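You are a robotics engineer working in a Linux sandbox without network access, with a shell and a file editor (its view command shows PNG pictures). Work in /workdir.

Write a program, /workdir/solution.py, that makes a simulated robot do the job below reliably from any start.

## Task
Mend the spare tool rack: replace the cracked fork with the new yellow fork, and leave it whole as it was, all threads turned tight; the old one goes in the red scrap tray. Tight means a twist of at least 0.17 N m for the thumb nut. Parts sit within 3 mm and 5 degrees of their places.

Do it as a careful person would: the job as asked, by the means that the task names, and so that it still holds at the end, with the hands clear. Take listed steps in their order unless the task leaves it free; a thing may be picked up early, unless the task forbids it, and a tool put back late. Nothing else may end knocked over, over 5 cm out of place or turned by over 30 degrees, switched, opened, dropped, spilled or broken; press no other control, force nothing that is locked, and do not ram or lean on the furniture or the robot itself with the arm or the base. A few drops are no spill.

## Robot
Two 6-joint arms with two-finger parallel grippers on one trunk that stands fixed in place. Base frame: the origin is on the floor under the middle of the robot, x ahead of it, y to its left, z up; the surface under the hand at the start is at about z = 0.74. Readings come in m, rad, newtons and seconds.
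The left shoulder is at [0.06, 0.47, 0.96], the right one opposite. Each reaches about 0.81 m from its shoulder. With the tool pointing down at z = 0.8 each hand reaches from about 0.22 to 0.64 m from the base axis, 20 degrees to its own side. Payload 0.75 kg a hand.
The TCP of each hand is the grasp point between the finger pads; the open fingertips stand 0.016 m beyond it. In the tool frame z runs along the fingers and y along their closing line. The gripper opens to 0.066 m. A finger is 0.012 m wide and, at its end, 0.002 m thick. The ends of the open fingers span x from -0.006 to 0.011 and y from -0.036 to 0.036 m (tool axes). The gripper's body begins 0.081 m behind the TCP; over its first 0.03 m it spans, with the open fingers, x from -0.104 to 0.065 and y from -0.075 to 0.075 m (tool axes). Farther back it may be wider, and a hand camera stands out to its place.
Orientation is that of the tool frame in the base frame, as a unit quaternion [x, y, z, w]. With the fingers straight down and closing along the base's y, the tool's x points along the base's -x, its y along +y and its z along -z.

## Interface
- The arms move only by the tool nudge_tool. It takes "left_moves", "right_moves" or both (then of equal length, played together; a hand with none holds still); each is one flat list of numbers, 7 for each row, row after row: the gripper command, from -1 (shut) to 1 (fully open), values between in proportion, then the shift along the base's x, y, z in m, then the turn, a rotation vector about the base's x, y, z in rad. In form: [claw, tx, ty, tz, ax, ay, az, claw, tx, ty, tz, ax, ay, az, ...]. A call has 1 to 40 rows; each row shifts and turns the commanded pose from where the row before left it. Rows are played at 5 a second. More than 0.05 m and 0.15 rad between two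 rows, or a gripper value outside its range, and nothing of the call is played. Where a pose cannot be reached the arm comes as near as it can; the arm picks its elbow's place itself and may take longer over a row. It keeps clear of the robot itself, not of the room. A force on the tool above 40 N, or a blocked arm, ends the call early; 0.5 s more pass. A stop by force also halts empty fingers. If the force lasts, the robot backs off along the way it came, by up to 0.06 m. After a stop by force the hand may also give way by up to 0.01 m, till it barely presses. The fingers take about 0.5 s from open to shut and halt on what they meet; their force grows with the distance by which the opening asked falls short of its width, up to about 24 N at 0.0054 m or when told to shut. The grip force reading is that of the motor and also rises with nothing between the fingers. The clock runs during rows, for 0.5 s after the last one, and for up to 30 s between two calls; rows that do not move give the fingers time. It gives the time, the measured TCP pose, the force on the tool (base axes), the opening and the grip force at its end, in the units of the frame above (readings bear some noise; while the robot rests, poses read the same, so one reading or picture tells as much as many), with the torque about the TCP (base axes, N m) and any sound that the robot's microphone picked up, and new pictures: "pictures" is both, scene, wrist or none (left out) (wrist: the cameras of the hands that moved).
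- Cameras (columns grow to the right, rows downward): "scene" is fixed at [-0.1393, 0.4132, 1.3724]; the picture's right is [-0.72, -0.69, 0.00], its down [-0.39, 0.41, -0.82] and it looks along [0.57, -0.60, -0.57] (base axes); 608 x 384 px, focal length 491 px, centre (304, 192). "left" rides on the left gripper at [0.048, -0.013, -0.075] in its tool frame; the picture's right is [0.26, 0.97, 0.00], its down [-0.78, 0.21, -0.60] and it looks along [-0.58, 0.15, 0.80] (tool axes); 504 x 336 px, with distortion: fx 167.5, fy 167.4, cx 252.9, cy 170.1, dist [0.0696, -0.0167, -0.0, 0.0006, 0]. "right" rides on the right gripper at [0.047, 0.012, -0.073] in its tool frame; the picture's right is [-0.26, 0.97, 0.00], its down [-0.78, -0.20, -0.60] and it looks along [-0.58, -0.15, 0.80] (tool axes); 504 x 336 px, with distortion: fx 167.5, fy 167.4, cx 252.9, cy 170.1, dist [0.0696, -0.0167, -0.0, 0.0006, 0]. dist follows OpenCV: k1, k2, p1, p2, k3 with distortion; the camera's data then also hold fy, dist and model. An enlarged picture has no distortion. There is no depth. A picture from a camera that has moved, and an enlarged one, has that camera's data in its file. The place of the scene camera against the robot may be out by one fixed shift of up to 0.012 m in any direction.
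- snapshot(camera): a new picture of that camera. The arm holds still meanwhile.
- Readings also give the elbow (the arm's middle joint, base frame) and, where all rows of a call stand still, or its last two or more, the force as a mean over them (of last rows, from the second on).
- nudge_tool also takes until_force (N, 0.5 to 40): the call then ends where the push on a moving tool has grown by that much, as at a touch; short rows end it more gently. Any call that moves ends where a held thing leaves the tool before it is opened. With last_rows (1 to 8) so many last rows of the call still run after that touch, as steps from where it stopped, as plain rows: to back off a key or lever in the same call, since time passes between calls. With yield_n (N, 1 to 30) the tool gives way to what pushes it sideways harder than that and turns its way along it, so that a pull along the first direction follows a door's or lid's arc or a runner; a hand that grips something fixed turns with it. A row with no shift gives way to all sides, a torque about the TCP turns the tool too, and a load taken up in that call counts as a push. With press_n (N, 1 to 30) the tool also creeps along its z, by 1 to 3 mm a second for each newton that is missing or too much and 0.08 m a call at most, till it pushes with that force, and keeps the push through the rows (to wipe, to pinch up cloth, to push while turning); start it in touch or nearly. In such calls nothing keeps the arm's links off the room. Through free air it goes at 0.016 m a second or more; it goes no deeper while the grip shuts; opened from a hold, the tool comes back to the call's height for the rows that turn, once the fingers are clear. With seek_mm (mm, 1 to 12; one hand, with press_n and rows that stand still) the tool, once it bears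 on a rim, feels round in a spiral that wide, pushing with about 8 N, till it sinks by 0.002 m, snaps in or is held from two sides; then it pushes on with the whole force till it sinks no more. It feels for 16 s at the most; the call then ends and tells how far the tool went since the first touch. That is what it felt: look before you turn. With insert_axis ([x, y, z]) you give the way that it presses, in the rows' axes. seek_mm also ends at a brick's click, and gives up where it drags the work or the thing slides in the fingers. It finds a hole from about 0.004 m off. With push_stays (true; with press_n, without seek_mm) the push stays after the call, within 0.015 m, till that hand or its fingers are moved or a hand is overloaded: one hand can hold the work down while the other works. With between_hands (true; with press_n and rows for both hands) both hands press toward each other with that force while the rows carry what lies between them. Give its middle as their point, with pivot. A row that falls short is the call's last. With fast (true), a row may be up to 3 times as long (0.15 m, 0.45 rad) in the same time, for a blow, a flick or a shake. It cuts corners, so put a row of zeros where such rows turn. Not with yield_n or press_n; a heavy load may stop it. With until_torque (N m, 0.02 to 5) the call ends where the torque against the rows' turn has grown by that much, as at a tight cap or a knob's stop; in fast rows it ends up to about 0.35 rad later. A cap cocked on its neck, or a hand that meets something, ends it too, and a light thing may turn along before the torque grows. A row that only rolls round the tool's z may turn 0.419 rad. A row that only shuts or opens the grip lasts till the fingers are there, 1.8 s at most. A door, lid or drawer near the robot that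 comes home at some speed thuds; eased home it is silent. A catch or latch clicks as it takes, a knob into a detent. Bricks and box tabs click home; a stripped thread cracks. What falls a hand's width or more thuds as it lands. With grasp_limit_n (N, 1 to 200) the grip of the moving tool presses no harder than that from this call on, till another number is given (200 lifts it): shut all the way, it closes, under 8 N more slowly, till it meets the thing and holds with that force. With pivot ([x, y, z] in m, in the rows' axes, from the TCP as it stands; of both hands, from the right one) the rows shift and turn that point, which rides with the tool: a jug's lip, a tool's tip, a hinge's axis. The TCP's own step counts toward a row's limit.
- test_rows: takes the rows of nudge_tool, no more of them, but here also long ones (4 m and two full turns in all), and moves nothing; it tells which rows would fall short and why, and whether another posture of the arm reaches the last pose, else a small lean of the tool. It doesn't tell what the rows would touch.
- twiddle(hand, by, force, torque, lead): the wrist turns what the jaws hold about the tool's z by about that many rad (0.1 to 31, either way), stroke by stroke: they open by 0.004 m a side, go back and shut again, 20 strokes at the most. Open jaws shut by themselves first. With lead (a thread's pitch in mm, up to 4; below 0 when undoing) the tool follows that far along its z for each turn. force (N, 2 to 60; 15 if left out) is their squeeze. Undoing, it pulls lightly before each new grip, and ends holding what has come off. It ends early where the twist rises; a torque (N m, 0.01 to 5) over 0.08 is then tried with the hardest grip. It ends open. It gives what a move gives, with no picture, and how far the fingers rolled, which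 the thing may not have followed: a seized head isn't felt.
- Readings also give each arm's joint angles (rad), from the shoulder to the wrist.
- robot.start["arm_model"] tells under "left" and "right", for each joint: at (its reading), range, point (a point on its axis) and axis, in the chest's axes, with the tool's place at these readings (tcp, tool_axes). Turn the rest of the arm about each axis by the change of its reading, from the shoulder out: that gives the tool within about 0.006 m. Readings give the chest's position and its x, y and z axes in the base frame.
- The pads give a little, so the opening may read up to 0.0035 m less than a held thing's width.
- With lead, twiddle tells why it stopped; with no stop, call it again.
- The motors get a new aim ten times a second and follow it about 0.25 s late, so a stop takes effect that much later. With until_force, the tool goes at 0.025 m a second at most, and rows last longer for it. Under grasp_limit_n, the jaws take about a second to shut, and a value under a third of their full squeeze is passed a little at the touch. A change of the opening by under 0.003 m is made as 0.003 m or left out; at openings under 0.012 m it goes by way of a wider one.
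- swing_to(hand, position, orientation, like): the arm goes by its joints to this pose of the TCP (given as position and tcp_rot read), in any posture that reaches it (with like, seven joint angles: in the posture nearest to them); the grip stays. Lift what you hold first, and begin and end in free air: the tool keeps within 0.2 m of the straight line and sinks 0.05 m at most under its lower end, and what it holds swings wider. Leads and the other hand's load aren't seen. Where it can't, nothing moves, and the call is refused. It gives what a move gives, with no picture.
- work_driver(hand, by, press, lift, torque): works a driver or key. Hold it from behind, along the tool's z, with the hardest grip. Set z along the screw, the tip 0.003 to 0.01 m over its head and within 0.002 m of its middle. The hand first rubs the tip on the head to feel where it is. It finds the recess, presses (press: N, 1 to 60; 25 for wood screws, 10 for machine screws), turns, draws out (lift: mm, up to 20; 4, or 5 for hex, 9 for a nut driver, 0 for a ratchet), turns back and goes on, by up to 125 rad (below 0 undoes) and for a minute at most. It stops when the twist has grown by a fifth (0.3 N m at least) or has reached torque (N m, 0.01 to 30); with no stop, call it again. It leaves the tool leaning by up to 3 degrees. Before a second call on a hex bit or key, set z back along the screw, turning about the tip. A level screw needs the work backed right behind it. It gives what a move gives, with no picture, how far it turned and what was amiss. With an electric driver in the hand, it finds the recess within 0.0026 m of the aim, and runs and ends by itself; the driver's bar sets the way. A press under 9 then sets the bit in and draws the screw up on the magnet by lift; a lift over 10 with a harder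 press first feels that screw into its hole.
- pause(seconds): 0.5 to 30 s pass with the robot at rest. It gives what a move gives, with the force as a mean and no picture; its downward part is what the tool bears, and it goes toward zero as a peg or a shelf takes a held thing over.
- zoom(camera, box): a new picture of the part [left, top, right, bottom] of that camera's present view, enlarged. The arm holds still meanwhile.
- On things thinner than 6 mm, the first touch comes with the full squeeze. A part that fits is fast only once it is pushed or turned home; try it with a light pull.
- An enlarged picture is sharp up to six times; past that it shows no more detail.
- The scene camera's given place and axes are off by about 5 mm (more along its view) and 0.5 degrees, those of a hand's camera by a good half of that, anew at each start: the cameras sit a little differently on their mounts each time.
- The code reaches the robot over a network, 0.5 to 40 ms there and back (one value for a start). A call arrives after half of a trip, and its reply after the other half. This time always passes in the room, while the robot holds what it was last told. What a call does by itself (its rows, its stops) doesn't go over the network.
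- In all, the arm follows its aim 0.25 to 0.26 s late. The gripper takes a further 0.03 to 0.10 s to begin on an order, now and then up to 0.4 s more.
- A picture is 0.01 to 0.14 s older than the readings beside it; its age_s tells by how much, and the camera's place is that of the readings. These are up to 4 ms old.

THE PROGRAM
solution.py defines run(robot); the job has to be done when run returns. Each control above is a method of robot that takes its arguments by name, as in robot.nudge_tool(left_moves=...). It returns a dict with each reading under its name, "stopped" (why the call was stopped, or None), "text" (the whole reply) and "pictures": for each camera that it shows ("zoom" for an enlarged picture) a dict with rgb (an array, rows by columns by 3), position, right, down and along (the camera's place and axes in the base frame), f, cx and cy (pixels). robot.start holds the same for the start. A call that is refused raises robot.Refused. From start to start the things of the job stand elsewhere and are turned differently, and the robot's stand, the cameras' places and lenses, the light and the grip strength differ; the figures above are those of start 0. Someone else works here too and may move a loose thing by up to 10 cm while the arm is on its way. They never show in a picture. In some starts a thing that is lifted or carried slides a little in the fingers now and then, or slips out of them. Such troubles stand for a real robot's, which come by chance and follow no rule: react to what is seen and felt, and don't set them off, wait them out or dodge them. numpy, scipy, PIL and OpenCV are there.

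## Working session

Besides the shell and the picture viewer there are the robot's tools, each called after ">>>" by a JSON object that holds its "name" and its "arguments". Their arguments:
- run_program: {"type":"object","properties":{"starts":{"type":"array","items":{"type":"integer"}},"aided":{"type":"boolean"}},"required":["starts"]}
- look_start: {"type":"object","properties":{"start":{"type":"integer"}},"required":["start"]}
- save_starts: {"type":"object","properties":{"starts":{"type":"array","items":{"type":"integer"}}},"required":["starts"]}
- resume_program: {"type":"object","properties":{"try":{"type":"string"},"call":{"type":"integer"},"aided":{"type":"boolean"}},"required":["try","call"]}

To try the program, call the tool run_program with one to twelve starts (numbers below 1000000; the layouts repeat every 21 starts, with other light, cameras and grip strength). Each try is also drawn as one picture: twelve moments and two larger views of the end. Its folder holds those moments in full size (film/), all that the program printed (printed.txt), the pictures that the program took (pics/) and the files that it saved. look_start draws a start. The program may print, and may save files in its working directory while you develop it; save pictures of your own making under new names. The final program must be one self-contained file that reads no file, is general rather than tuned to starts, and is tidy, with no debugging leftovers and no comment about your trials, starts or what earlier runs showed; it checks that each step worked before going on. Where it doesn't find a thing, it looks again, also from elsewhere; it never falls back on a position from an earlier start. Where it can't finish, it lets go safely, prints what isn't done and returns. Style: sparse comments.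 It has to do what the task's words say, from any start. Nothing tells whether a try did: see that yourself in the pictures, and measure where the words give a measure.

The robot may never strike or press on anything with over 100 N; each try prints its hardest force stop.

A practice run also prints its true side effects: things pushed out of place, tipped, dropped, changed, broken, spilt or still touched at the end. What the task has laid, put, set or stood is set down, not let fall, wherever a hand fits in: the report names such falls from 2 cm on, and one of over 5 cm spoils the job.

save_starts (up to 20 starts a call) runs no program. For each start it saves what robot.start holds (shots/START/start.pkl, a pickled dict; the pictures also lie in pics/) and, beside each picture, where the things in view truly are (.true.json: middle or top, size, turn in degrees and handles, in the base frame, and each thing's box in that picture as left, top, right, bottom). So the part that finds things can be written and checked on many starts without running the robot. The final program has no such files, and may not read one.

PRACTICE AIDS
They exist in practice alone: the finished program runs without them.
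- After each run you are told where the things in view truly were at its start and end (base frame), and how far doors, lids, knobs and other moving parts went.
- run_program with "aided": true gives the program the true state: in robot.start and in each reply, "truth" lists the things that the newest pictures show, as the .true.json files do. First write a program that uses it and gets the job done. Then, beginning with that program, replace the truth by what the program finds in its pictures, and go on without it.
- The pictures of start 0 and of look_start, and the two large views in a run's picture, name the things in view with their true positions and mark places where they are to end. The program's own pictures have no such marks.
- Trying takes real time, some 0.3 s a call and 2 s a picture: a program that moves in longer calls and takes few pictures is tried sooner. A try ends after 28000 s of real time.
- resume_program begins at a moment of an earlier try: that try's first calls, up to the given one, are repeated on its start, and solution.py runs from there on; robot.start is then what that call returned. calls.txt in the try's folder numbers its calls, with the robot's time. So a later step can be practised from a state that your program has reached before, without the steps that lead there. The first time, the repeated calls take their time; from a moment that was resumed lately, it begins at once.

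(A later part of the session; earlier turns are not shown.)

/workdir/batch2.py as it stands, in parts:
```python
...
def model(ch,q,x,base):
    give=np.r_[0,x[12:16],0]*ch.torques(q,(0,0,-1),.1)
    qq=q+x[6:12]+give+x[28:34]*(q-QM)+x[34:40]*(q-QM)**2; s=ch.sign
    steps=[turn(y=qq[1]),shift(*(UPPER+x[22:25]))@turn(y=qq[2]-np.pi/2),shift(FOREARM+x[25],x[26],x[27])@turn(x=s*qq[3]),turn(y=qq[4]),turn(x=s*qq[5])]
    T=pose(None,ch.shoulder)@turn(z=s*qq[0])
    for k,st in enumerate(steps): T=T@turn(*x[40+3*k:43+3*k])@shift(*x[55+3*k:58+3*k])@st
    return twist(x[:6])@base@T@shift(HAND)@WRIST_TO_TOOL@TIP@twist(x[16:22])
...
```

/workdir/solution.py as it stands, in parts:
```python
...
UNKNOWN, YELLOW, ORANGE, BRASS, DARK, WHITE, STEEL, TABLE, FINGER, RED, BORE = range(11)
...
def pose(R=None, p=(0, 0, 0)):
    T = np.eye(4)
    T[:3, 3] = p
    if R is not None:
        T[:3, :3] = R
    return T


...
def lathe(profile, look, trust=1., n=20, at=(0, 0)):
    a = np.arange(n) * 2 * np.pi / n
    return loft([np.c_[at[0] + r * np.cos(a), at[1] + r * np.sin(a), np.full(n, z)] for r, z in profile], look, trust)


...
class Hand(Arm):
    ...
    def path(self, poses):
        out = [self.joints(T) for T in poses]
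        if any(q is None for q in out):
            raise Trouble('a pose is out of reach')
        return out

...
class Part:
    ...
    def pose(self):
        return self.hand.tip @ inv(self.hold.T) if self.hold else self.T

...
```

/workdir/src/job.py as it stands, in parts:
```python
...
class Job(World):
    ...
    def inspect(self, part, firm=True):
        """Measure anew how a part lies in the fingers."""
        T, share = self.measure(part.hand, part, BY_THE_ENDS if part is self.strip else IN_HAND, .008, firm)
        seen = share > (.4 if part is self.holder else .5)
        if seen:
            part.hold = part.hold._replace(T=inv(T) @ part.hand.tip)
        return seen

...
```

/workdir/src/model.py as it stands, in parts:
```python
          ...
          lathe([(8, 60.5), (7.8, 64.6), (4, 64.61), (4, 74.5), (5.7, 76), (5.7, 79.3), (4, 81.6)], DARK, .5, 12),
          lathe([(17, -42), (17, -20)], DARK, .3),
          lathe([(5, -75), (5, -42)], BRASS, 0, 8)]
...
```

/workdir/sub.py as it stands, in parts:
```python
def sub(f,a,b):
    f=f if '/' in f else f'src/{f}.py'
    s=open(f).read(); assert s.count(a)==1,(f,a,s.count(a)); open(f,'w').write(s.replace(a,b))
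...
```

```bash
cd /workdir && grep -n "def hang_holder" src/job.py && sed -n "$(grep -n 'def hang_holder' src/job.py | cut -d: -f1),+110p" src/job.py
```

```text
814:    def hang_holder(self):
    def hang_holder(self):
        """Slide the holder between the fork's prongs until it meets their noses."""
        hand, holder = self.worker, self.holder
        at = lambda x, z=0.: shift(x, 0, .0015 + z) @ holder.hold.T
        if not holder.hold:
            return True
        self.make_way(hand)
        self.inspect(holder, False)
        hand.move(at(-.15, .005), .008)
        self.trace('true', hand, at(-.15, .005), holder)
        for z in np.array([0, 0, 0, 0, 1, -1, 0, 1, -1, 2, -2, 3, -3]) * MM:
            hand.settle(at(-.125, z), .002)
            self.check_hold(hand)
            self.sight_rack(hand)
            seen, width = self.inspect(holder), hand.width
            hand.settle(at(-.115, z), .0006)
            self.trace('true before', hand, at(-.115, z), holder)
            for x in (-.106, -.098, -.091, -.086, -.082, -.079):
                if not seen or hand.width < width - .001:
                    break
                hand.move(at(x, z), .004)
                self.check_hold(hand)
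                self.trace(f'true {x}', hand, at(x, z), holder)
                if holder.pose[0, 3] < x - .003:
                    break
            met = holder.pose[0, 3] > -.085 and self.inspect(holder)
            if met and holder.pose[0, 3] > -.085 and abs(holder.pose[2, 3]) < .004 and holder.pose[2, 2] > .995:
                self.release(holder)
                holder.T = shift(holder.T[0, 3])
                hand.grip(.05)
                hand.move(hand.tip @ shift(z=-.06), .008)
                self.trace('true back', hand, hand.tip, holder)
                return True
            hand.move(at(-.125, z), .004)
        raise Trouble('the tool holder does not go between the prongs')

    def push_holder(self):
        """Push the holder past the fork's noses by its flange; where it jams there, lever it past one nose at a time."""
        hand, holder = self.worker, self.holder
        x, force, free, near = holder.T[0, 3] - .006, 0, True, holder.T[0, 3] > -.07
        side = 0 if near else next(self.sides) * hand.sign
        back, end = (.02, -.07) if side else (.0215, SEAT_X + .002)
        at = lambda x: tool((x - back, .014 * side, .0105), 0, 58)
        self.travel(hand, at(x) @ shift(z=-.035), .003 if side else .012)
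        self.sight_rack(hand)
        hand.settle(at(x), .001)
        while free and force < (4 if x > SEAT_X - .008 else 8) and x < end:
            free = hand.move(at(x + .0025), .003, force=force * hand.base[:3, :3].T @ (1, 0, -.5))
            self.trace(f'push {side} {force}', hand, at(x), holder)
            last, x = x, hand.tip[0, 3] + back
            force, free = force + 1.5 * (x < last + .001), free and x < last + .007
        hand.relax()
        holder.T = shift(min(x, SEAT_X))
        hand.move(hand.tip @ shift(z=-.03), .005)

    def holder_yaw(self, hand):
        """How far the holder is turned, by the outline of its flange, which is round but for two flats."""
        view = self.close_up(hand, [(HOLDER[1], self.holder.T)], .004)
        return match_flange(view, inv(hand.tip @ hand.mount) @ self.holder.T)

    def seat_holder(self):
        """True once the holder is seen in its seat and turned as it was; else pushes it home or turns it."""
        hand, holder = self.worker, self.holder
        room = self.room(hand, holder, alone=True)
        at = lambda tilt, azimuth, back=0.: tool(apply(holder.T, (0, 0, .04)), azimuth, tilt) @ shift(z=.004 - back)
        tilt, azimuth = max(product((25, 32, 40), np.array([15, 30, 0]) * hand.sign), key=lambda way: room.rate(
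            hand, [at(way[0], way[1] + a, back) for a in (-15, 15) for back in (0, .05)], .04))
        self.make_way(hand)
        self.travel(hand, at(tilt, azimuth, .05), .04)
        self.sight_holder(hand)
        if holder.T[0, 3] < SEAT_X - .002:
            self.push_holder()
            return False
        yaw = self.holder_yaw(hand)
        self.trace(f'true yaw {yaw}', hand, hand.tip, holder)
        holder.mounted = abs(yaw) < 2.2
        if not holder.mounted:
            half = np.clip(yaw / 2, -15, 15)
            hand.move(at(tilt, azimuth + half, .02), .008)
            hand.settle(at(tilt, azimuth + half))
            hand.grip(0)
            hand.move(at(tilt, azimuth - half), .001)
            hand.relax()
            hand.grip(.04)
            hand.move(at(tilt, azimuth - half, .05), .008)
        return holder.mounted

    def return_holder(self):
        for step in (self.bring_holder, self.hang_holder, self.seat_holder):
            self.persist(step)

    def lay_holder(self):
        """Stand the holder on a clear part of the table and let it over, turning in the fingers, until it lies."""
        hand, holder = self.holder.hand, self.holder
        if not hand:
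            return
        things, room, length = self.things(), self.room(hand), holder.hold.T[2, 3] + .075
        for x, y, a in product((-.13, -.17, -.21, -.07, -.01), np.arange(-.44, .44, .02) * hand.sign, (60, 90, 30, 0)):
            foot = shift(x, y + self.middle, TABLE_Z) @ turn(z=np.radians(a * hand.sign))
            grips = [apply(foot @ turn(y=-t), (0, 0, length)) for t in np.linspace(0, np.arccos(.024 / length), 16)]
            arc = [tool(p, a * hand.sign, np.degrees(np.arccos(-hand.tip[2, 2]))) for p in grips]
            axis = np.linspace(foot[:3, 3], grips[-1], 8)
            if things.distance(axis).min() > .03 and (axis[:, :2] > (-.22, -.44)).all() \
                    and axis[:, 1].max() < .31 + self.middle and room.rate(hand, arc[::5], hand.width) > .3:
                self.make_way(hand)
                self.travel(hand, raised(arc[0], .015))
                self.lower(hand, hand.tip, .015)
                hand.load /= 2
                hand.follow(hand.path(arc[1:]))
                self.release(holder)
                holder.T = None
```

```bash
cd /workdir && cat /tmp/inh.py && sed -n 20,40p src/plan.py && grep -n "def inspect" -A45 src/world.py src/job.py | head -90
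```

```text
import sys,glob,re; sys.path.insert(0,'/workdir/src')
from mock import *
from dbg import load,overlay,grid
import model
def data():
  out=[]
  for lg in sorted(glob.glob('runs/0[56]*/log.txt')):
    d=lg[:-8]
    if not glob.glob(d+'/cams.pkl'): continue
    calls=[l.split() for l in open(d+'/calls.txt')]
    zs=[int(c[0]) for c in calls if c[3]=='zoom']; fs=sorted(glob.glob(d+'/pics/*_zoom.png'),key=lambda f:int(f.split('/')[-1].split('_')[0]))
    files=dict(zip(zs[len(zs)-len(fs):],fs)); cams=pickle.load(open(d+'/cams.pkl','rb')); last=None; k=0
    for l in open(lg):
        m=re.match(r' +measure (\d+) tool holder',l)
        if m: last=int(m.group(1))
        if 'true before' in l and k<3:
            p=l.split('|'); e=np.array(re.findall(r'-?\d+\.?\d*',p[1])[:3],float); t=np.array(re.findall(r'-?\d+\.?\d*',p[2])[:3],float)
            z=[z for z in range(last-8,last+1) if z in files and z-2 in files]
            if len(t)<3 or not z or last not in cams: continue
            C,items,tip=cams[last]; T=[L for n,L in items if n=='HOLDER[0]'][-1]
            others=[(eval(n),L) for n,L in items if not(n.startswith('HOLDER') and np.allclose(L,T))]
            out.append((d[5:],load(files[z[-1]]),C,others,tip,shift(*(t-e)/1000)@T)); k+=1
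  return out
if __name__=='__main__':
  D=data(); print(len(D))
  H=list(HOLDER)
  def var(**k):
    h=list(H)
    for i,m in k.items(): h[int(i[1])]=m
    return h
  knob=lambda t,s=0:lathe([(8+s, 60.5), (7.8+s, 64.6), (4+s, 64.61), (4+s, 74.5), (5.7+s, 76), (5.7+s, 79.3), (4+s, 81.6)], DARK, t, 12)
  V={'base':H,'hex18.7':var(m6=lathe([(18.7,-42),(18.7,-20)],DARK,.3)),'hex0':var(m6=lathe([(17,-42),(17,-20)],DARK,0)),
     'hex18':var(m6=lathe([(18,-42),(18,-20)],DARK,.3)),'hex.1':var(m6=lathe([(18,-42),(18,-20)],DARK,.1)),
     'taper+':var(m0=lathe([(15.9,12),(8.9,60)],STEEL,.3)),'knob+':var(m5=knob(.5,.3)),'knob0':var(m5=knob(0))}
  for name,h in list(V.items())[int(sys.argv[1])::2]:
    errs=[]
    for d,v,C,others,tip,T in D:
        pv=inv(T)@tip; it=[(m,np.eye(4)) for m in h]; G=T
        for _ in range(2): G,sh,_=fit([(v,C)],it,G,IN_HAND,others,(12,8,4,3),pv)
        errs.append(np.r_[(G-T)[:3,3]*1000,sh*10])
    errs=np.array(errs); print(name,'mean',errs.mean(0),'sd',errs.std(0),'x',errs[:,0].round().astype(int),flush=True)
FINGER_POINTS = np.concatenate([shell(box(*size, UNKNOWN), step) for size, step in (
    ((-10, 7, 1, 9, -15.1, -15), .016), ((-16, 10, 3, 16, -30.1, -30), .016), ((-26, 25, 4, 27, -97, -54), .022))])
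# The instruction board behind the rack and the neighbouring job to its right.
KEEP_OUT = [(box(0, 100, -220, 220, -130, 350, UNKNOWN), shift(.076) @ turn(y=.48)),
            (box(55, 200, -220, 220, -105, -40, UNKNOWN), np.eye(4)),
            (box(-250, 300, -900, -470, -105, 30, UNKNOWN), np.eye(4))]
PLATFORM = box(-300, 185, -800, 800, 0, 835, UNKNOWN)
# A tool holder as a stack of octagons, for where its bounding boxes are too coarse.
HOLDER_SLICES = [(box(-r, r, -.41 * r, .41 * r, low, high, UNKNOWN), turn(z=k * np.pi / 4)) for k in range(4)
                 for r, low, high in ((5, -75, -42), (17, -42, -5), (23, -5, 12), (15, 12, 40), (11, 40, 54), (8.5, 54, 82))]


class Room:
    """Obstacles as boxes, and an arm's distance from them."""

    def __init__(self, parts):
        low, high = (np.array([f(m.verts, axis=0) for m, _ in parts]) for f in (np.min, np.max))
        back = np.array([inv(L) for _, L in parts])
        self.axes = back[:, :3, :3].reshape(-1, 3).T.astype(np.float32)
        self.offset = (back[:, :3, 3] - (low + high) / 2).ravel().astype(np.float32)
        self.half = ((high - low) / 2).ravel().astype(np.float32)
src/job.py:127:    def inspect(self, part, firm=True):
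src/job.py-128-        """Measure anew how a part lies in the fingers."""
src/job.py-129-        T, share = self.measure(part.hand, part, BY_THE_ENDS if part is self.strip else IN_HAND, .008, firm)
src/job.py-130-        seen = share > (.4 if part is self.holder else .5)
src/job.py-131-        if seen:
src/job.py-132-            part.hold = part.hold._replace(T=inv(T) @ part.hand.tip)
src/job.py-133-        return seen
src/job.py-134-
src/job.py-135-    def approach(self, hand, T, width):
src/job.py-136-        """Travel to T, or as far back along the fingers as there is room for."""
src/job.py-137-        room = self.room(hand)
src/job.py-138-        for ahead in (0, .015, .03, .045):
src/job.py-139-            if room.rate(hand, [T @ shift(z=ahead)], width) > .3:
src/job.py-140-                break
src/job.py-141-        else:
src/job.py-142-            ahead = 0
src/job.py-143-        self.travel(hand, T @ shift(z=ahead), width)
src/job.py-144-
src/job.py-145-    def take(self, part, grasp):
src/job.py-146-        hand, hover, rise = grasp.hand, part.height + .005 - grasp.T[2, 3], 0.
src/job.py-147-        self.make_way(hand)
src/job.py-148-        for attempt, aside in enumerate((0, 0, 1, -1, 0, 1.8, -1.8)):
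src/job.py-149-            before = part.T
src/job.py-150-            for back in (.06, .025, 0)[min(attempt, 1):]:
src/job.py-151-                G = raised(part.T @ grasp.T, hover) @ shift(z=-back)
src/job.py-152-                if back:
src/job.py-153-                    self.approach(hand, G, grasp.opening)
src/job.py-154-                else:
src/job.py-155-                    hand.settle(G, .001)
src/job.py-156-                self.sight(hand, part)
src/job.py-157-                if gap(before, part.T)[0] > .02 or gap(before, part.T)[1] > .2:
src/job.py-158-                    return False
src/job.py-159-            G = raised(part.T @ grasp.T @ shift(y=aside * MM), rise)
src/job.py-160-            hand.sink(raised(G, hover - .001))
src/job.py-161-            hand.move(G, .003)
src/job.py-162-            self.trace('down', hand, G, part)
src/job.py-163-            if hand.tip[2, 3] - G[2, 3] < .0035:
src/job.py-164-                hand.settle(G, .0012, tries=2)
src/job.py-165-                excess = hand.grip(0) - grasp.width
src/job.py-166-                # Under the strip lies the slightly wider fork, which must not come along.
src/job.py-167-                if part is self.strip and part.mounted and excess > 0:
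src/job.py-168-                    rise = min(rise + MM, .002)
src/job.py-169-                elif abs(excess + .0005) < .003:
src/job.py-170-                    self.attach(part, grasp)
src/job.py-171-                    return True
src/job.py-172-                hand.grip(grasp.opening)
```

```bash
cd /workdir && cat runs/064_start13/log.txt | grep -n "true" | tail -60 | cut -c1-220; tail -20 runs/064_start13/printed.txt | cut -c1-300
```

```text
209:611  1126 true before [0.  0.2 0.1] [ 0.1  0.  -0.1] w27.0 | [-115.     0.3    5.6] [ 0.1  0.  -0.1] | ['[-112.    3.   -4.] yaw 173 tilt 172']
212:620  1156 true before [ 0.2 -0.3  0.4] [ 0.1 -0.1 -0.1] w27.0 | [-114.8   -0.2    5.8] [ 0.1 -0.1 -0.1] | ['[-112.    3.   -4.] yaw 173 tilt 172']
215:627  1185 true before [0.1 0.1 0.4] [ 0.2 -0.1 -0.3] w27.0 | [-114.9    0.2    5.8] [ 0.2 -0.1 -0.3] | ['[-112.    4.   -4.] yaw 173 tilt 172']
218:636  1215 true before [-0.1  0.5 -0.3] [-0.   0.   0.3] w27.0 | [-115.     0.5    6.2] [-0.   0.   0.3] | ['[-112.    4.   -3.] yaw 173 tilt 172']
221:648  1232 true before [-0.4  0.  -0.1] [-0.1  0.  -0. ] w27.0 | [-115.4   -0.     4.4] [-0.1  0.  -0. ] | ['[-116.    5.    1.] yaw 172 tilt 173']
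222:650  1234 true -0.106 [-0.  -0.4  0.2] [-0.1  0.  -0. ] w27.0 | [-106.    -0.5    4.7] [-0.1  0.  -0. ] | ['[-108.    4.    1.] yaw 172 tilt 170']
223:652  1235 true -0.098 [ 0.4 -1.7 -1.5] [-0.4  0.1 -0.3] w27.0 | [-97.7  -1.9   3.1] [-0.4  0.1 -0.3] | ['[-99.   2.   0.] yaw 172 tilt 170']
224:654  1237 true -0.091 [-3.4 -0.8 -2.4] [-0.5  0.1 -0.2] w27.0 | [-94.4  -1.    2.2] [-0.5  0.1 -0.2] | ['[-96.   3.  -1.] yaw 172 tilt 170']
227:663  1251 true before [-0.5 -0.  -0.3] [-0.1  0.  -0.3] w26.7 | [-115.5   -0.1    5.2] [-0.1  0.  -0.3] | ['[-116.    5.    1.] yaw 172 tilt 172']
228:665  1252 true -0.106 [-5.5  2.7 -0.3] [-0.3 -0.2  0.4] w26.7 | [-111.4    2.5    5.2] [-0.3 -0.2  0.4] | ['[-112.    7.    1.] yaw 172 tilt 172']
231:674  1265 true before [ 0.3  0.  -0.3] [-0.  -0.2 -0.2] w26.7 | [-114.6    0.     6.2] [-0.  -0.2 -0.2] | ['[-115.    5.    2.] yaw 172 tilt 172']
232:676  1267 true -0.106 [-0.6 -0.4 -0.6] [-0.2 -0.1 -0.2] w26.7 | [-106.6   -0.5    5.9] [-0.2 -0.1 -0.2] | ['[-107.    4.    2.] yaw 172 tilt 172']
233:678  1269 true -0.098 [-0.5 -2.6 -1.7] [-0.3 -0.1 -0.5] w26.7 | [-98.5  -2.7   4.8] [-0.3 -0.1 -0.5] | ['[-99.   2.   1.] yaw 171 tilt 172']
234:680  1270 true -0.091 [-3.7 -1.4 -2.5] [-0.4 -0.  -0.5] w26.7 | [-94.7  -1.6   4.1] [-0.4 -0.  -0.5] | ['[-96.   3.   0.] yaw 172 tilt 171']
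237:688  1298 true before [-0.  -0.2  0.3] [ 0.1 -0.   0. ] w26.7 | [-115.    -0.1    4.8] [ 0.1 -0.   0. ] | ['[-116.    5.    0.] yaw 172 tilt 172']
238:690  1300 true -0.106 [-1.  -0.  -0.4] [ 0.1 -0.   0. ] w26.7 | [-107.    -0.     4.1] [ 0.1 -0.   0. ] | ['[-108.    5.    0.] yaw 172 tilt 172']
239:692  1302 true -0.098 [-0.3 -2.3 -1.7] [-0.   0.2 -0.5] w26.7 | [-98.5  -2.3   2.8] [-0.   0.2 -0.5] | ['[-99.   2.  -1.] yaw 172 tilt 171']
240:694  1303 true -0.091 [-3.7 -1.1 -2.4] [-0.5  0.1 -0.5] w26.7 | [-94.7  -1.2   2.2] [-0.5  0.1 -0.5] | ['[-96.   3.  -2.] yaw 172 tilt 171']
243:707  1338 true before [ 0.2  0.  -0. ] [0.4 0.  0.1] w26.7 | [-114.8    0.2    7.4] [0.4 0.  0.1] | ['[-115.    5.    3.] yaw 172 tilt 172']
244:709  1339 true -0.106 [-5.3  3.2 -1.2] [-0.   0.2  0.5] w26.7 | [-111.4    3.1    6.4] [-0.   0.2  0.5] | ['[-112.    8.    2.] yaw 173 tilt 171']
247:717  1351 true before [ 0.1 -0.1 -0.4] [ 0.2  0.2 -0.2] w26.7 | [-115.    -0.     3.1] [ 0.2  0.2 -0.2] | ['[-115.    5.   -2.] yaw 172 tilt 172']
248:719  1353 true -0.106 [-4.9  3.  -1. ] [ 0.1 -0.1  0.6] w26.7 | [-110.8    3.     2.5] [ 0.1 -0.1  0.6] | ['[-112.    8.   -2.] yaw 173 tilt 172']
251:730  1368 true before [-0.  -0.3 -0.2] [-0.3 -0.1  0.1] w26.7 | [-115.    -0.5    8.3] [-0.3 -0.1  0.1] | ['[-116.    4.    4.] yaw 172 tilt 172']
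252:732  1370 true -0.106 [-0.9 -0.5 -0.7] [-0.2 -0.2 -0. ] w26.7 | [-106.8   -0.6    7.8] [-0.2 -0.2 -0. ] | ['[-108.    4.    3.] yaw 172 tilt 172']
253:734  1372 true -0.098 [-0.7 -2.3 -1.9] [-0.2  0.  -0.4] w26.7 | [-98.8  -2.3   6.6] [-0.2  0.  -0.4] | ['[-100.    2.    2.] yaw 172 tilt 171']
254:736  1373 true -0.091 [-4.2 -1.5 -2.6] [-0.4  0.1 -0.6] w26.7 | [-95.3  -1.6   5.9] [-0.4  0.1 -0.6] | ['[-96.   3.   1.] yaw 172 tilt 171']
257:747  1405 true before [ 0.2  0.3 -0.1] [ 0.  -0.1  0.3] w26.5 | [-114.7    0.3    2.4] [ 0.  -0.1  0.3] | ['[-115.    5.   -2.] yaw 173 tilt 172']
260:752  1414 true      [24.4 -5.9 -5. ] [ 0.4  0.1 -1.1] w26.5 | [-125.7   -5.6    5.5] [ 0.4  0.1 -1.1] | ['[-126.   -1.    1.] yaw 171 tilt 172']
263:764  1427 true before [-0.3 -0.2 -0.1] [ 0.2  0.2 -0.1] w26.5 | [-115.4   -0.1    5.4] [ 0.2  0.2 -0.1] | ['[-116.    5.    0.] yaw 172 tilt 172']
264:766  1429 true -0.106 [-0.4 -1.  -0.2] [-0.1  0.1 -0.2] w26.5 | [-106.5   -1.     5.4] [-0.1  0.1 -0.2] | ['[-107.    4.    1.] yaw 172 tilt 172']
265:768  1431 true -0.098 [-1.7 -1.9 -0.7] [-0.1  0.3 -0.2] w26.5 | [-99.9  -1.9   4.8] [-0.1  0.3 -0.2] | ['[-101.    3.    0.] yaw 172 tilt 171']
266:770  1433 true -0.091 [-4.1 -1.7 -1.6] [-0.2  0.2 -0.3] w26.5 | [-95.2  -1.7   4. ] [-0.2  0.2 -0.3] | ['[-96.   3.  -1.] yaw 172 tilt 171']
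269:781  1448 true before [0.  0.1 0.3] [-0.  -0.1  0.2] w26.5 | [-114.9    0.1    5.8] [-0.  -0.1  0.2] | ['[-116.    5.    1.] yaw 172 tilt 172']
270:783  1450 true -0.106 [-0.8 -1.3 -0.9] [-0.1 -0.  -0.1] w26.5 | [-106.8   -1.3    4.6] [-0.1 -0.  -0.1] | ['[-107.    4.    0.] yaw 172 tilt 172']
271:785  1452 true -0.098 [-0.5 -2.7 -2.1] [ 0.1  0.1 -0.5] w26.5 | [-98.6  -2.7   3.4] [ 0.1  0.1 -0.5] | ['[-99.   2.  -1.] yaw 172 tilt 172']
272:787  1454 true -0.091 [-4.3 -1.6 -2.7] [-0.4  0.1 -0.4] w26.5 | [-95.3  -1.7   2.8] [-0.4  0.1 -0.4] | ['[-96.   3.  -2.] yaw 172 tilt 171']
275:797  1484 true before [-0.1 -0.2 -0.2] [-0.3 -0.1 -0.1] w26.5 | [-115.1   -0.3    5.3] [-0.3 -0.1 -0.1] | ['[-115.    5.    0.] yaw 172 tilt 172']
278:808  1500 true before [-0.1 -0.5  0.1] [-0.  -0.2 -0.1] w26.5 | [-115.    -0.5    5.6] [-0.  -0.2 -0.1] | ['[-115.    5.    1.] yaw 172 tilt 172']
279:810  1502 true -0.106 [-0.3 -1.6 -3.1] [-0.4  0.3 -0.2] w26.5 | [-106.5   -1.7    2.5] [-0.4  0.3 -0.2] | ['[-107.    3.   -3.] yaw 172 tilt 172']
280:812  1503 true -0.098 [-1.2 -2.5 -2.8] [-0.3  0.2 -0.4] w26.5 | [-99.3  -2.6   2.8] [-0.3  0.2 -0.4] | ['[-100.    3.   -2.] yaw 172 tilt 171']
281:814  1505 true -0.091 [-4.6 -1.5 -3.4] [-0.5 -0.  -0.5] w26.5 | [-95.6  -1.7   2.2] [-0.5 -0.  -0.5] | ['[-96.   3.  -3.] yaw 172 tilt 171']
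284:828  1541 true before [ 0.  -0.   0.9] [ 0.2 -0.1  0.1] w26.5 | [-115.     0.1    7.4] [ 0.2 -0.1  0.1] | ['[-115.    6.    3.] yaw 172 tilt 172']
285:830  1542 true -0.106 [-0.3 -1.4 -1.8] [ 0.1 -0.  -0.1] w26.5 | [-106.3   -1.4    4.7] [ 0.1 -0.  -0.1] | ['[-107.    4.    0.] yaw 172 tilt 172']
286:832  1544 true -0.098 [-1.6 -1.4 -3.4] [-0.3  0.1 -0.2] w26.5 | [-99.6  -1.5   3.1] [-0.3  0.1 -0.2] | ['[-100.    4.   -1.] yaw 172 tilt 171']
287:834  1546 true -0.091 [-3.  -1.5 -1.7] [-0.4 -0.  -0.5] w26.2 | [-94.1  -1.7   4.8] [-0.4 -0.  -0.5] | ['[-96.   3.  -1.] yaw 173 tilt 168']
290:844  1577 true before [-0.3  0.2 -0.4] [-0.2 -0.1 -0.1] w26.0 | [-115.3    0.1    4.1] [-0.2 -0.1 -0.1] | ['[-116.    6.   -2.] yaw 173 tilt 170']
291:846  1579 true -0.106 [-5.2  2.2 -0.5] [-0.4 -0.2  0.3] w26.0 | [-111.1    2.     4. ] [-0.4 -0.2  0.3] | ['[-112.    8.   -2.] yaw 174 tilt 170']
294:854  1608 true before [-0.1 -0.1  0.4] [-0.1 -0.  -0.1] w26.0 | [-115.1   -0.1    5.9] [-0.1 -0.  -0.1] | ['[-116.    6.   -1.] yaw 173 tilt 170']
295:856  1610 true -0.106 [-5.1  2.6  0.1] [-0.2 -0.2  0.3] w26.0 | [-111.     2.4    5.6] [-0.2 -0.2  0.3] | ['[-112.    8.   -1.] yaw 174 tilt 170']
298:863  1635 true before [-0.2 -0.2 -0.4] [ 0.1 -0.2  0.1] w26.0 | [-115.1   -0.1    6.1] [ 0.1 -0.2  0.1] | ['[-116.    6.    0.] yaw 174 tilt 170']
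301:871  1646 true before [0.4 0.2 0.2] [-0.2  0.1  0.3] w26.0 | [-114.6    0.1    4.7] [-0.2  0.1  0.3] | ['[-115.    6.   -2.] yaw 174 tilt 170']
302:873  1648 true -0.106 [-5.1  2.7 -0.4] [-0.   0.1  0.5] w26.0 | [-111.1    2.6    4.1] [-0.   0.1  0.5] | ['[-112.    8.   -3.] yaw 174 tilt 169']
305:885  1679 true before [ 0.  -0.1  0.3] [0.2 0.  0.1] w26.0 | [-115.    -0.     7.8] [0.2 0.  0.1] | ['[-116.    6.    1.] yaw 173 tilt 170']
306:887  1681 true -0.106 [-5.6  2.8 -0.3] [0.4 0.1 0.3] w26.0 | [-111.6    2.9    7.1] [0.4 0.1 0.3] | ['[-112.    9.    1.] yaw 174 tilt 170']
309:897  1695 true before [0.1 0.4 0.3] [-0.  -0.  -0.2] w26.0 | [-114.9    0.4    3.8] [-0.  -0.  -0.2] | ['[-115.    6.   -3.] yaw 173 tilt 170']
310:899  1697 true -0.106 [-0.2 -2.  -0.9] [-0.2 -0.2 -0.5] w26.0 | [-106.1   -2.1    2.6] [-0.2 -0.2 -0.5] | ['[-107.    4.   -4.] yaw 173 tilt 170']
311:901  1698 true -0.098 [-0.8 -2.1 -1.4] [-0.3 -0.2 -0.7] w26.0 | [-98.8  -2.2   2.1] [-0.3 -0.2 -0.7] | ['[-99.   3.  -4.] yaw 173 tilt 170']
312:903  1700 true -0.091 [-5.5 -0.9 -2. ] [-0.8 -0.3 -0.5] w26.0 | [-96.4  -1.3   1.5] [-0.8 -0.3 -0.5] | ['[-98.   4.  -5.] yaw 173 tilt 170']
315:917  1731 true before [-0.3  0.4  0.2] [0.1 0.1 0. ] w26.0 | [-115.4    0.4    8.7] [0.1 0.1 0. ] | ['[-116.    6.    2.] yaw 173 tilt 170']
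318:929  1760 true before [ 0.1 -0.2  0.3] [ 0.1 -0.1 -0.1] w26.0 | [-114.8   -0.2    2.8] [ 0.1 -0.1 -0.1] | ['[-115.    6.   -4.] yaw 173 tilt 171']
Trouble('the tool holder does not go between the prongs') | cpu 676
```

```bash
cd /workdir && sed -n 165,212p runs/064_start13/log.txt | cut -c1-200; grep -n "IN_HAND\b" src/*.py | head; sed -n 60,126p src/job.py
```

```text
478   848 true -0.098 [-1.8  0.7 -0.6] [0.1 0.2 0. ] w28.0 | [-99.9   0.7   4.9] [0.1 0.2 0. ] | ['[-98.   1.   8.] yaw 169 tilt 169']
480   850 true -0.091 [-4.2  2.3  1.4] [0.1 0.  0.4] w28.0 | [-95.2   2.3   6.9] [0.1 0.  0.4] | ['[-96.   2.  10.] yaw 171 tilt 163']
    look 485 0.61 [-0.  -0.1  0.5] [ 0. -0. -0.]
    measure 487 tool holder 0.48 [-3.3 -1.4  7.4] [-5.3 13.3  0.1]
494   871 true before [ 0.6 -1.1 -0.4] [ 0.1  0.  -0.3] w27.8 | [-114.5   -1.     6.1] [ 0.1  0.  -0.3] | ['[-106.    2.    3.] yaw 169 tilt 177']
496   873 true -0.106 [-0.1 -1.5 -1.5] [-0.   0.1 -0.5] w27.8 | [-106.2   -1.4    5. ] [-0.   0.1 -0.5] | ['[-98.   2.   2.] yaw 168 tilt 177']
498   875 true -0.098 [-3.6 -0.2 -1.3] [-0.1  0.  -0.2] w28.0 | [-101.7   -0.2    5.2] [-0.1  0.  -0.2] | ['[-95.   3.   2.] yaw 170 tilt 173']
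    look 502 0.77 [-0.5 -0.2  1.3] [0. 0. 0.]
    measure 504 tool holder 0.41 [ 3.4 -0.   1.6] [-0.7  2.8 -0.3]
511   909 true before [-0.4  0.6 -0. ] [-0.1 -0.1  0. ] w27.8 | [-115.3    0.5    4.5] [-0.1 -0.1  0. ] | ['[-111.    4.   -2.] yaw 170 tilt 176']
513   910 true -0.106 [ 0.6 -2.1  0.4] [-0.3 -0.  -0.6] w27.8 | [-105.5   -2.1    4.9] [-0.3 -0.  -0.6] | ['[-101.    2.   -1.] yaw 169 tilt 176']
515   912 true -0.098 [-2.5 -1.1 -0.8] [-0.3 -0.3 -0.4] w27.8 | [-100.4   -1.2    3.7] [-0.3 -0.3 -0.4] | ['[-96.   2.  -2.] yaw 170 tilt 176']
517   914 true -0.091 [-6.2  0.1  1.5] [-0.  -0.8 -0.4] w27.2 | [-96.9   0.1   5.8] [-0.  -0.8 -0.4] | ['[-95.   3.  -2.] yaw 172 tilt 172']
    look 523 0.69 [-0.   0.   0.3] [ 0.1  0.  -0.1]
    measure 525 tool holder 0.43 [-0.1 -0.   0.3] [-0.2  0.5 -0. ]
527   946 true before [ 0.3 -0.   0. ] [-0.  -0.1 -0.1] w27.2 | [-114.7   -0.     7.5] [-0.  -0.1 -0.1] | ['[-112.    3.   -1.] yaw 172 tilt 172']
529   948 true -0.106 [ 0.8 -1.3 -0.3] [-0.1 -0.2 -0.5] w27.2 | [-105.2   -1.2    7.2] [-0.1 -0.2 -0.5] | ['[-102.    2.   -1.] yaw 172 tilt 173']
531   950 true -0.098 [-1.9 -0.5 -0.6] [-0.2 -0.3 -0.2] w27.2 | [-99.9  -0.5   6.9] [-0.2 -0.3 -0.2] | ['[-97.   2.  -2.] yaw 172 tilt 172']
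533   951 true -0.091 [-6.8  0.3 -1.2] [-0.5 -0.3 -0. ] w27.2 | [-97.7   0.1   6.3] [-0.5 -0.3 -0. ] | ['[-95.   3.  -2.] yaw 173 tilt 172']
    look 539 0.65 [-0.  -0.  -0.2] [0.1 0.  0.1]
    measure 541 tool holder 0.44 [-0. -0.  0.] [-0.  0. -0.]
546   989 true before [ 0.2 -0.1  0.5] [ 0.1 -0.  -0.2] w27.0 | [-114.8   -0.     4. ] [ 0.1 -0.  -0.2] | ['[-112.    3.   -5.] yaw 173 tilt 172']
548   991 true -0.106 [ 1.2 -0.8  0.5] [-0.3 -0.3 -0.3] w27.0 | [-104.7   -0.9    4. ] [-0.3 -0.3 -0.3] | ['[-102.    2.   -5.] yaw 172 tilt 172']
550   992 true -0.098 [-3.6 -0.1 -0.2] [-0.5 -0.4 -0. ] w27.0 | [-101.5   -0.3    3.3] [-0.5 -0.4 -0. ] | ['[-99.   2.  -5.] yaw 173 tilt 172']
    look 555 0.68 [ 0.  -0.2  0.3] [-0.  0.  0.]
    measure 557 tool holder 0.47 [-0. -0.  0.] [-0.  0. -0.]
561  1009 true before [-0.4  0.2 -0.1] [-0.  -0.   0.1] w27.0 | [-115.4    0.2    8.4] [-0.  -0.   0.1] | ['[-113.    3.    0.] yaw 173 tilt 172']
563  1010 true -0.106 [-0.2 -1.7  0. ] [-0.1  0.2 -0.4] w27.0 | [-106.3   -1.7    8.5] [-0.1  0.2 -0.4] | ['[-103.    1.    0.] yaw 172 tilt 172']
565  1012 true -0.098 [-2.8 -0.6 -0.3] [-0.2  0.1 -0. ] w27.0 | [-100.8   -0.7    8.2] [-0.2  0.1 -0. ] | ['[-98.   2.   0.] yaw 173 tilt 171']
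567  1014 true -0.091 [-6.1  0.4 -1.1] [-0.2  0.1 -0. ] w27.0 | [-97.1   0.3   7.4] [-0.2  0.1 -0. ] | ['[-95.   3.  -1.] yaw 173 tilt 170']
    look 573 0.68 [-0.   0.4 -0.2] [ 0.  -0.   0.1]
    measure 575 tool holder 0.51 [-0.  0.  0.] [-0.  0. -0.]
577  1029 true before [-0.4  0.1 -0. ] [-0.2 -0.3  0.1] w27.0 | [-115.3   -0.     2.4] [-0.2 -0.3  0.1] | ['[-113.    3.   -6.] yaw 173 tilt 171']
579  1031 true -0.106 [-0.9  0.6 -0.9] [-0.2  0.   0.3] w27.0 | [-106.9    0.4    1.7] [-0.2  0.   0.3] | ['[-104.    3.   -7.] yaw 173 tilt 171']
581  1033 true -0.098 [-2.9  2.5 -1.8] [-0.1  0.2  0.5] w27.0 | [-101.     2.4    0.7] [-0.1  0.2  0.5] | ['[-98.   5.  -8.] yaw 174 tilt 171']
583  1034 true -0.091 [-7.8  5.4 -2. ] [-0.2  0.1  1. ] w27.0 | [-98.8   5.1   0.5] [-0.2  0.1  1. ] | ['[-96.   8.  -8.] yaw 174 tilt 171']
the tool holder does not go between the prongs
    measure 587 tool holder 0.44 [-0.1 -0.   0.1] [-0.1  0.3 -0. ]
588  1063 true      [21.1 -3.9 -2. ] [ 0.6  0.5 -1. ] w27.0 | [-129.2   -3.5    8.6] [ 0.6  0.5 -1. ] | ['[-126.   -1.   -1.] yaw 172 tilt 171']
    look 595 0.70 [-0.1 -0.1  0.4] [ 0.  -0.  -0.2]
    measure 597 tool holder 0.39 [ 0.  0. -0.] [ 0. -0.  0.]
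602  1098 true before [-0.1  0.1  0.1] [0.3 0.1 0.1] w27.0 | [-115.1    0.2    5.6] [0.3 0.1 0.1] | ['[-112.    3.   -4.] yaw 173 tilt 172']
    look 606 0.69 [-0.1 -0.3  0.3] [ 0. -0. -0.]
    measure 608 tool holder 0.34 [ 0.  0. -0.] [ 0. -0.  0.]
611  1126 true before [0.  0.2 0.1] [ 0.1  0.  -0.1] w27.0 | [-115.     0.3    5.6] [ 0.1  0.  -0.1] | ['[-112.    3.   -4.] yaw 173 tilt 172']
    look 616 0.67 [-0.2  0.   0.2] [-0.1  0.   0.1]
    measure 618 tool holder 0.32 [-0. -0.  0.] [-0.  0.  0.]
620  1156 true before [ 0.2 -0.3  0.4] [ 0.1 -0.1 -0.1] w27.0 | [-114.8   -0.2    5.8] [ 0.1 -0.1 -0.1] | ['[-112.    3.   -4.] yaw 173 tilt 172']
src/job.py:129:        T, share = self.measure(part.hand, part, BY_THE_ENDS if part is self.strip else IN_HAND, .008, firm)
src/world.py:8:LOOSE, IN_HAND = spread_of(.005, .005, .003, .015, .015, .06), spread_of(.003, .001, .003, .05, .1, .03)
            if best[0] >= 1:
                break
        return best

    def any_grasps(self, part, hands):
        """Ways to take a part off the table, the surest first: the strip by its sides, a fork by one of its arms."""
        tilts = 12, 0, 24, -15, 36, -30, 46, 53
        if part in self.nuts:
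            across = (90, 270) if part.lie == 90 else ()
            turns = [a + b for b in (0, 15, -15) for a in (0, 180, *across)] if part.lie % 180 else part.turns
            grasps = [part.grasp(hand, tilt, a) for tilt in tilts for a in turns for hand in hands]
            return grasps + [g._replace(T=raised(g.T, .003)) for g in grasps if part.aloft]
        leans = [tool((0, 0, 0), a, tilt) for tilt in tilts for a in (0, 180)]
        if part is self.strip:
            narrow = [(shift(0, y, .0045) @ turn(z=np.pi / 2) @ L, .018) for y in (0, -.022, .022) for L in leans]
        else:
            narrow = [(shift(-.054 + .014 * min(L[0, 2], 0), y, .005) @ L, .013) for L in leans for y in (-.0255, .0255)]
        wide = [(shift(x, 0, .0045) @ L, part.width) for L in leans for x in ([0] if part is self.strip else (-.01, -.035, .015))]
        return [Grasp(hand, *way) for way in narrow + wide for hand in hands]

    def places(self, part):
        """Clear poses on the table for a part, the handiest first, each with how clear it is."""
        things, outline, side = self.things(part), points_of(part.items()), self.worker.sign
        outline = outline[outline[:, 2] < .001]
        centre, wish = (outline.min(0) + outline.max(0)) / 2, np.array([-.17, -.08 * side])
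        grid = [np.array([x, y + self.middle]) for x in np.arange(-.205, 0, .02) for y in np.arange(-.24, .32, .02)]
        for place, a in product(sorted(grid, key=lambda p: np.linalg.norm((p - wish) * (2.5, 1))),
                                sorted(range(-180, 180, 20), key=lambda a: abs(a - 30 * side))):
            T = shift(*place, TABLE_Z) @ turn(z=np.radians(a)) @ shift(*-centre)
            P = apply(T, outline)
            clear = min((things.distance(P).min() - .005) / .02, 1)
            if clear > 0 and P[:, 0].min() > -.235 and P[:, 1].max() < .33 + self.middle:
                yield clear, T

    def free_place(self, part, options=()):
        """A place to put a held part down, where one of the options can take it again."""
        grasp, best = part.hold._replace(T=off_the_table(part.hold.T, 0)), (0., None)
        room, rooms = self.room(grasp.hand, part), self.rooms(part, True)
        for k, (score, T) in enumerate(self.places(part)):
            if score > best[0]:
                score = min(score, self.ease(T, grasp, room))
            if score > best[0] and options:
                score = min(score, self.best_grasp(T, options, rooms)[0])
            best = max(best, (score, T), key=first)
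            if best[0] >= max(1 - k / 2000, .5):
                break
        if options and best[0] < .45:
            return self.free_place(part)
        if not best[0]:
            raise Trouble(f'there is no free place for the {part.name}')
        return best[1]

    def sight_rack(self, hand):
        if not (self.look(hand) or self.look(hand, .4)):
            hand.P += np.diag((DOUBT / 10) ** 2)
            raise Trouble(f'the {hand.name} camera has lost the rack')

    def sight(self, hand, part):
        """Bring the hand's and the part's poses into agreement with a picture."""
        if part.mounted:
            return self.sight_rack(hand)
        T, share = self.measure(hand, part, LOOSE)
        if share > .6:
            part.T = T
        elif part in (self.tray, *self.nuts) or not self.spot(hand, part, hand.look(FULL)):
            raise Lost(part)
```

```bash
cd /workdir && sed -n 125,166p runs/064_start13/log.txt | cut -c1-200; grep -n "def measure" -A22 src/world.py src/job.py
```

```text
365   707 true before [ 0.4  0.1 -0.3] [ 0.1 -0.   0. ] w29.3 | [-114.6    0.1    5.2] [ 0.1 -0.   0. ] | ['[-108.    2.    7.] yaw 170 tilt 177']
367   709 true -0.106 [-0.6 -1.  -0.4] [ 0.2  0.2 -0. ] w29.3 | [-106.7   -0.9    5.1] [ 0.2  0.2 -0. ] | ['[-101.    1.    6.] yaw 170 tilt 179']
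369   711 true -0.098 [-1.4  1.1 -0.9] [0.3 0.2 0. ] w29.3 | [-99.4   1.2   4.6] [0.3 0.2 0. ] | ['[-95.   3.   6.] yaw 170 tilt 177']
371   713 true -0.091 [-4.4  2.2 -1.4] [0.1 0.3 0.5] w29.3 | [-95.5   2.1   4.2] [0.1 0.3 0.5] | ['[-91.   4.   6.] yaw 170 tilt 176']
    look 376 0.77 [-0.2 -0.1  0.3] [ 0. -0.  0.]
    measure 378 tool holder 0.82 [0.7 0.3 0.7] [-1.6  4.1  0.2]
381   728 true before [ 0.1  0.1 -0.1] [ 0.2  0.  -0.2] w29.0 | [-115.     0.2    5.4] [ 0.2  0.  -0.2] | ['[-109.    2.    6.] yaw 169 tilt 176']
383   730 true -0.106 [-0.3 -0.8 -1.8] [ 0.2  0.4 -0. ] w29.0 | [-106.5   -0.7    3.8] [ 0.2  0.4 -0. ] | ['[-100.    1.    5.] yaw 169 tilt 176']
385   731 true -0.098 [-0.4 -0.  -1.9] [0.1 0.5 0.1] w29.0 | [-98.6  -0.    3.7] [0.1 0.5 0.1] | ['[-93.   2.   4.] yaw 170 tilt 176']
387   733 true -0.091 [ 0.8 -0.6 -1.5] [-0.1  0.1  0.2] w29.0 | [-90.2  -0.7   4. ] [-0.1  0.1  0.2] | ['[-85.   1.   5.] yaw 170 tilt 178']
389   734 true -0.086 [-1.4 -1.3 -2.5] [-0.2  0.4  0. ] w29.0 | [-87.5  -1.3   3.1] [-0.2  0.4  0. ] | ['[-82.   0.   4.] yaw 170 tilt 179']
391   736 true -0.082 [-3.3 -0.  -1.7] [-0.2  0.2  0.1] w29.0 | [-85.3  -0.1   3.8] [-0.2  0.2  0.1] | ['[-81.   1.   5.] yaw 171 tilt 177']
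    look 396 0.72 [0.1 0.1 0.3] [ 0.  -0.1 -0. ]
    measure 398 tool holder 0.77 [ 0.4 -0.  -0.2] [-2.9  4.2 -0.2]
405   757 true before [-0.4 -0.5 -0.4] [ 0.   0.  -0.3] w29.0 | [-115.5   -0.4    5.1] [ 0.   0.  -0.3] | ['[-110.    2.    6.] yaw 171 tilt 177']
407   759 true -0.106 [-0.2 -1.  -0.9] [-0.2 -0.   0.1] w29.0 | [-106.2   -1.1    4.7] [-0.2 -0.   0.1] | ['[-101.    1.    6.] yaw 171 tilt 177']
409   760 true -0.098 [-1.1  0.8 -0.7] [0.1 0.2 0.2] w28.8 | [-99.1   0.8   4.8] [0.1 0.2 0.2] | ['[-95.   2.   6.] yaw 171 tilt 178']
411   762 true -0.091 [-0.4  0.2 -1. ] [0.1 0.4 0.1] w28.8 | [-91.5   0.2   4.6] [0.1 0.4 0.1] | ['[-88.   2.   5.] yaw 171 tilt 178']
413   764 true -0.086 [-0.3 -1.2 -1.7] [ 0.   0.4 -0.1] w28.8 | [-86.4  -1.2   3.9] [ 0.   0.4 -0.1] | ['[-83.   0.   5.] yaw 170 tilt 178']
415   765 true -0.082 [-2.6 -0.6 -1.9] [-0.2  0.3  0.2] w28.8 | [-84.7  -0.7   3.7] [-0.2  0.3  0.2] | ['[-81.   1.   5.] yaw 171 tilt 177']
417   767 true -0.079 [-4.4 -0.1 -2. ] [-0.   0.5  0.2] w28.8 | [-83.6  -0.1   3.6] [-0.   0.5  0.2] | ['[-81.   1.   5.] yaw 171 tilt 176']
    measure 420 tool holder 0.74 [ 0.8 -0.   0.1] [-2.3  5.   0.4]
    look 424 0.74 [-0.3 -0.2 -0.2] [-0.1 -0.1 -0. ]
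    measure 426 tool holder 0.78 [0.1 0.1 0.2] [ 0.2 -0.9 -0.1]
433   794 true before [ 0.6 -0.9  0.7] [ 0.3 -0.1 -0.3] w28.5 | [-114.4   -0.7    7.2] [ 0.3 -0.1 -0.3] | ['[-110.    2.    7.] yaw 170 tilt 177']
435   796 true -0.106 [-0.3 -1.4 -0.5] [-0.1  0.1 -0.2] w28.5 | [-106.3   -1.4    6. ] [-0.1  0.1 -0.2] | ['[-102.    1.    6.] yaw 170 tilt 177']
437   798 true -0.098 [-1.5  0.5 -0.3] [0.  0.3 0.1] w28.5 | [-99.6   0.5   6.3] [0.  0.3 0.1] | ['[-97.   2.   6.] yaw 171 tilt 176']
439   800 true -0.091 [-1.2  0.4 -1.4] [0.1 0.4 0.1] w28.5 | [-92.4   0.4   5.2] [0.1 0.4 0.1] | ['[-90.   2.   5.] yaw 170 tilt 176']
441   801 true -0.086 [-2.   0.2 -1.6] [ 0.3  0.5 -0.1] w28.5 | [-88.2   0.3   5. ] [ 0.3  0.5 -0.1] | ['[-86.   2.   5.] yaw 170 tilt 176']
443   803 true -0.082 [-4.1  0.  -1.7] [0.2 0.6 0. ] w28.5 | [-86.4   0.1   4.9] [0.2 0.6 0. ] | ['[-84.   1.   5.] yaw 170 tilt 176']
    look 448 0.74 [-0.  -0.1  0.3] [ 0. -0.  0.]
    measure 450 tool holder 0.73 [-3.1 -0.5 -3.2] [-1.7  5.5  1.2]
453   818 true before [-0.   0.1 -0.2] [-0.1  0.2  0.1] w28.5 | [-115.1    0.1    4.3] [-0.1  0.2  0.1] | ['[-108.    2.    8.] yaw 169 tilt 178']
455   820 true -0.106 [-0.6 -0.7 -0.9] [-0.3 -0.1  0. ] w28.3 | [-106.5   -0.8    3.6] [-0.3 -0.1  0. ] | ['[-100.    1.    7.] yaw 169 tilt 180']
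457   822 true -0.098 [-2.2  1.4 -1.2] [-0.1 -0.1  0.5] w28.3 | [-100.2    1.2    3.3] [-0.1 -0.1  0.5] | ['[-96.   3.   7.] yaw 170 tilt 174']
459   824 true -0.091 [-5.4  2.5 -1.5] [-0.1 -0.   0.5] w28.3 | [-96.3   2.3   3. ] [-0.1 -0.   0.5] | ['[-92.   4.   6.] yaw 170 tilt 174']
    look 465 0.69 [0.  0.2 0.9] [ 0.  -0.1 -0. ]
    measure 467 tool holder 0.89 [ 0.7 -0.1 -0.3] [-3.1  6.6  0.4]
474   845 true before [-0.4 -0.1 -0.2] [-0.   0.1  0.2] w28.3 | [-115.4   -0.2    5.3] [-0.   0.1  0.2] | ['[-110.    2.    9.] yaw 169 tilt 179']
476   847 true -0.106 [-0.1 -1.3 -1. ] [ 0.   0.3 -0.2] w28.3 | [-106.3   -1.2    4.6] [ 0.   0.3 -0.2] | ['[-101.    1.    8.] yaw 168 tilt 179']
478   848 true -0.098 [-1.8  0.7 -0.6] [0.1 0.2 0. ] w28.0 | [-99.9   0.7   4.9] [0.1 0.2 0. ] | ['[-98.   1.   8.] yaw 169 tilt 169']
480   850 true -0.091 [-4.2  2.3  1.4] [0.1 0.  0.4] w28.0 | [-95.2   2.3   6.9] [0.1 0.  0.4] | ['[-96.   2.  10.] yaw 171 tilt 163']
src/world.py:154:    def measure(self, hand, part, spread, margin=.012, firm=False):
src/world.py-155-        """The part's pose by a close picture, and how well that fits; a farther pose has to fit clearly better."""
src/world.py-156-        views = [(self.close_up(hand, part.items(part.pose), margin), hand.tip @ hand.mount)]
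src/world.py-157-        others, pivot = self.around(hand, part), part.hold.T if part.hold else part.grip
src/world.py-158-        refit = lambda T, scale, *reaches: fit(views, part.items(), T, spread * scale, others, reaches, pivot)[:2]
src/world.py-159-        better = lambda old, new: new if new[1] > old[1] + .08 else old
src/world.py-160-        best = refit(part.pose, .05, 8, 4, 3)
src/world.py-161-        best = better(refit(part.pose, 1e-6, 4), best) if firm else best
src/world.py-162-        best = better(best, refit(part.pose, 1, 30, 16, 8, 4, 3))
src/world.py-163-        # The holder's rings look alike, so it is also sought at other heights and leans.
src/world.py-164-        for lean in (0, -.2, .2, -.4, .4) if part is self.holder and part.hold else ():
src/world.py-165-            if not lean or best[1] < .45:
src/world.py-166-                seeds = [part.pose @ shift(x, 0, z) @ pivot @ turn(y=lean) @ inv(pivot)
src/world.py-167-                         for x in (0, -.004, .004) for z in np.linspace(-.008, .008, 5)]
src/world.py-168-                T = max((refit(seed, 1, 12, 8, 4, 3) for seed in seeds), key=lambda found: found[1])[0]
src/world.py-169-                best = better(best, refit(T, 1, 8, 6, 4, 3))
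src/world.py-170-        return best
src/world.py-171-
src/world.py-172-    def travel(self, hand, T, width=None):
src/world.py-173-        for _ in range(3):
src/world.py-174-            hand.anchor()
src/world.py-175-            load = points_of(self.held(hand))
src/world.py-176-            path = self.room(hand).route(hand, T, max(hand.width, width or 0), load)
```

```bash
cd /workdir && python3 - <<'E'
import sys; sys.path.insert(0,'.')
from sub import *
sub('src/model.py','lathe([(17, -42), (17, -20)], DARK, .3)','lathe([(18.7, -42), (18.7, -20)], DARK, .3)')
sub('src/job.py','met = holder.pose[0, 3] > -.085 and self.inspect(holder)','met = holder.pose[0, 3] > -.088 and self.inspect(holder)')
sub('src/job.py','if met and holder.pose[0, 3] > -.085 and abs(holder.pose[2, 3]) < .004 and holder.pose[2, 2] > .995:','if met and holder.pose[0, 3] > -.088 and abs(holder.pose[2, 3]) < .004 and holder.pose[2, 2] > .994:')
E
python3 build.py vis model arm eye find plan world job main && python3 lint.py; awk 'length>130' solution.py; wc -l solution.py; grep -n "trace\|truth\|open(" solution.py; export OMP_NUM_THREADS=1; (python3 src/sim.py 0 13 2>&1 | tail -8 | cut -c1-200) & (python3 src/sim.py 16 9 2>&1 | tail -8 | cut -c1-200); wait
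```

```text
unused def run
unused arg carry_aside q
undefined set()
2192 solution.py
0 right ok cpu 33 worst 15.5 tighten thumb nut l:new (-127,-20) meet(-170,0) L0.52 q4 0.9 aside(-170,279) L0.30 (-165,-140) (-205,-100) r:clamp (-205,-200) r:cracked (-59,-283) r:new r:clamp r:thumb r
13 right ok cpu 29 worst 16.1 mount new fork l:new (-127,-60) meet(-199,0) L0.53 q4 0.9 aside(-170,279) L0.34 (-165,-140) (-165,19) r:clamp (-205,-200) r:cracked (-59,-283) r:new r:clamp r:thumb r:thu
16 left ok cpu 51 worst 4.8 stage new fork l:new (-178,-76) meet(-199,-240) L0.56 q4 0.9 aside(-200,-339) L0.55 (-185,-140) (-165,-180) l:clamp (-205,-200) l:cracked (-59,-283) l:new l:clamp l:thumb l
9 right ok cpu 23 worst 16.7 mount new fork l:new (-129,-92) meet(-199,0) L0.53 q4 0.9 aside(-170,279) L0.34 (-165,0) (-165,-160) r:clamp (-185,59) r:cracked (-59,-283) r:new r:clamp r:thumb r:thumb m
```

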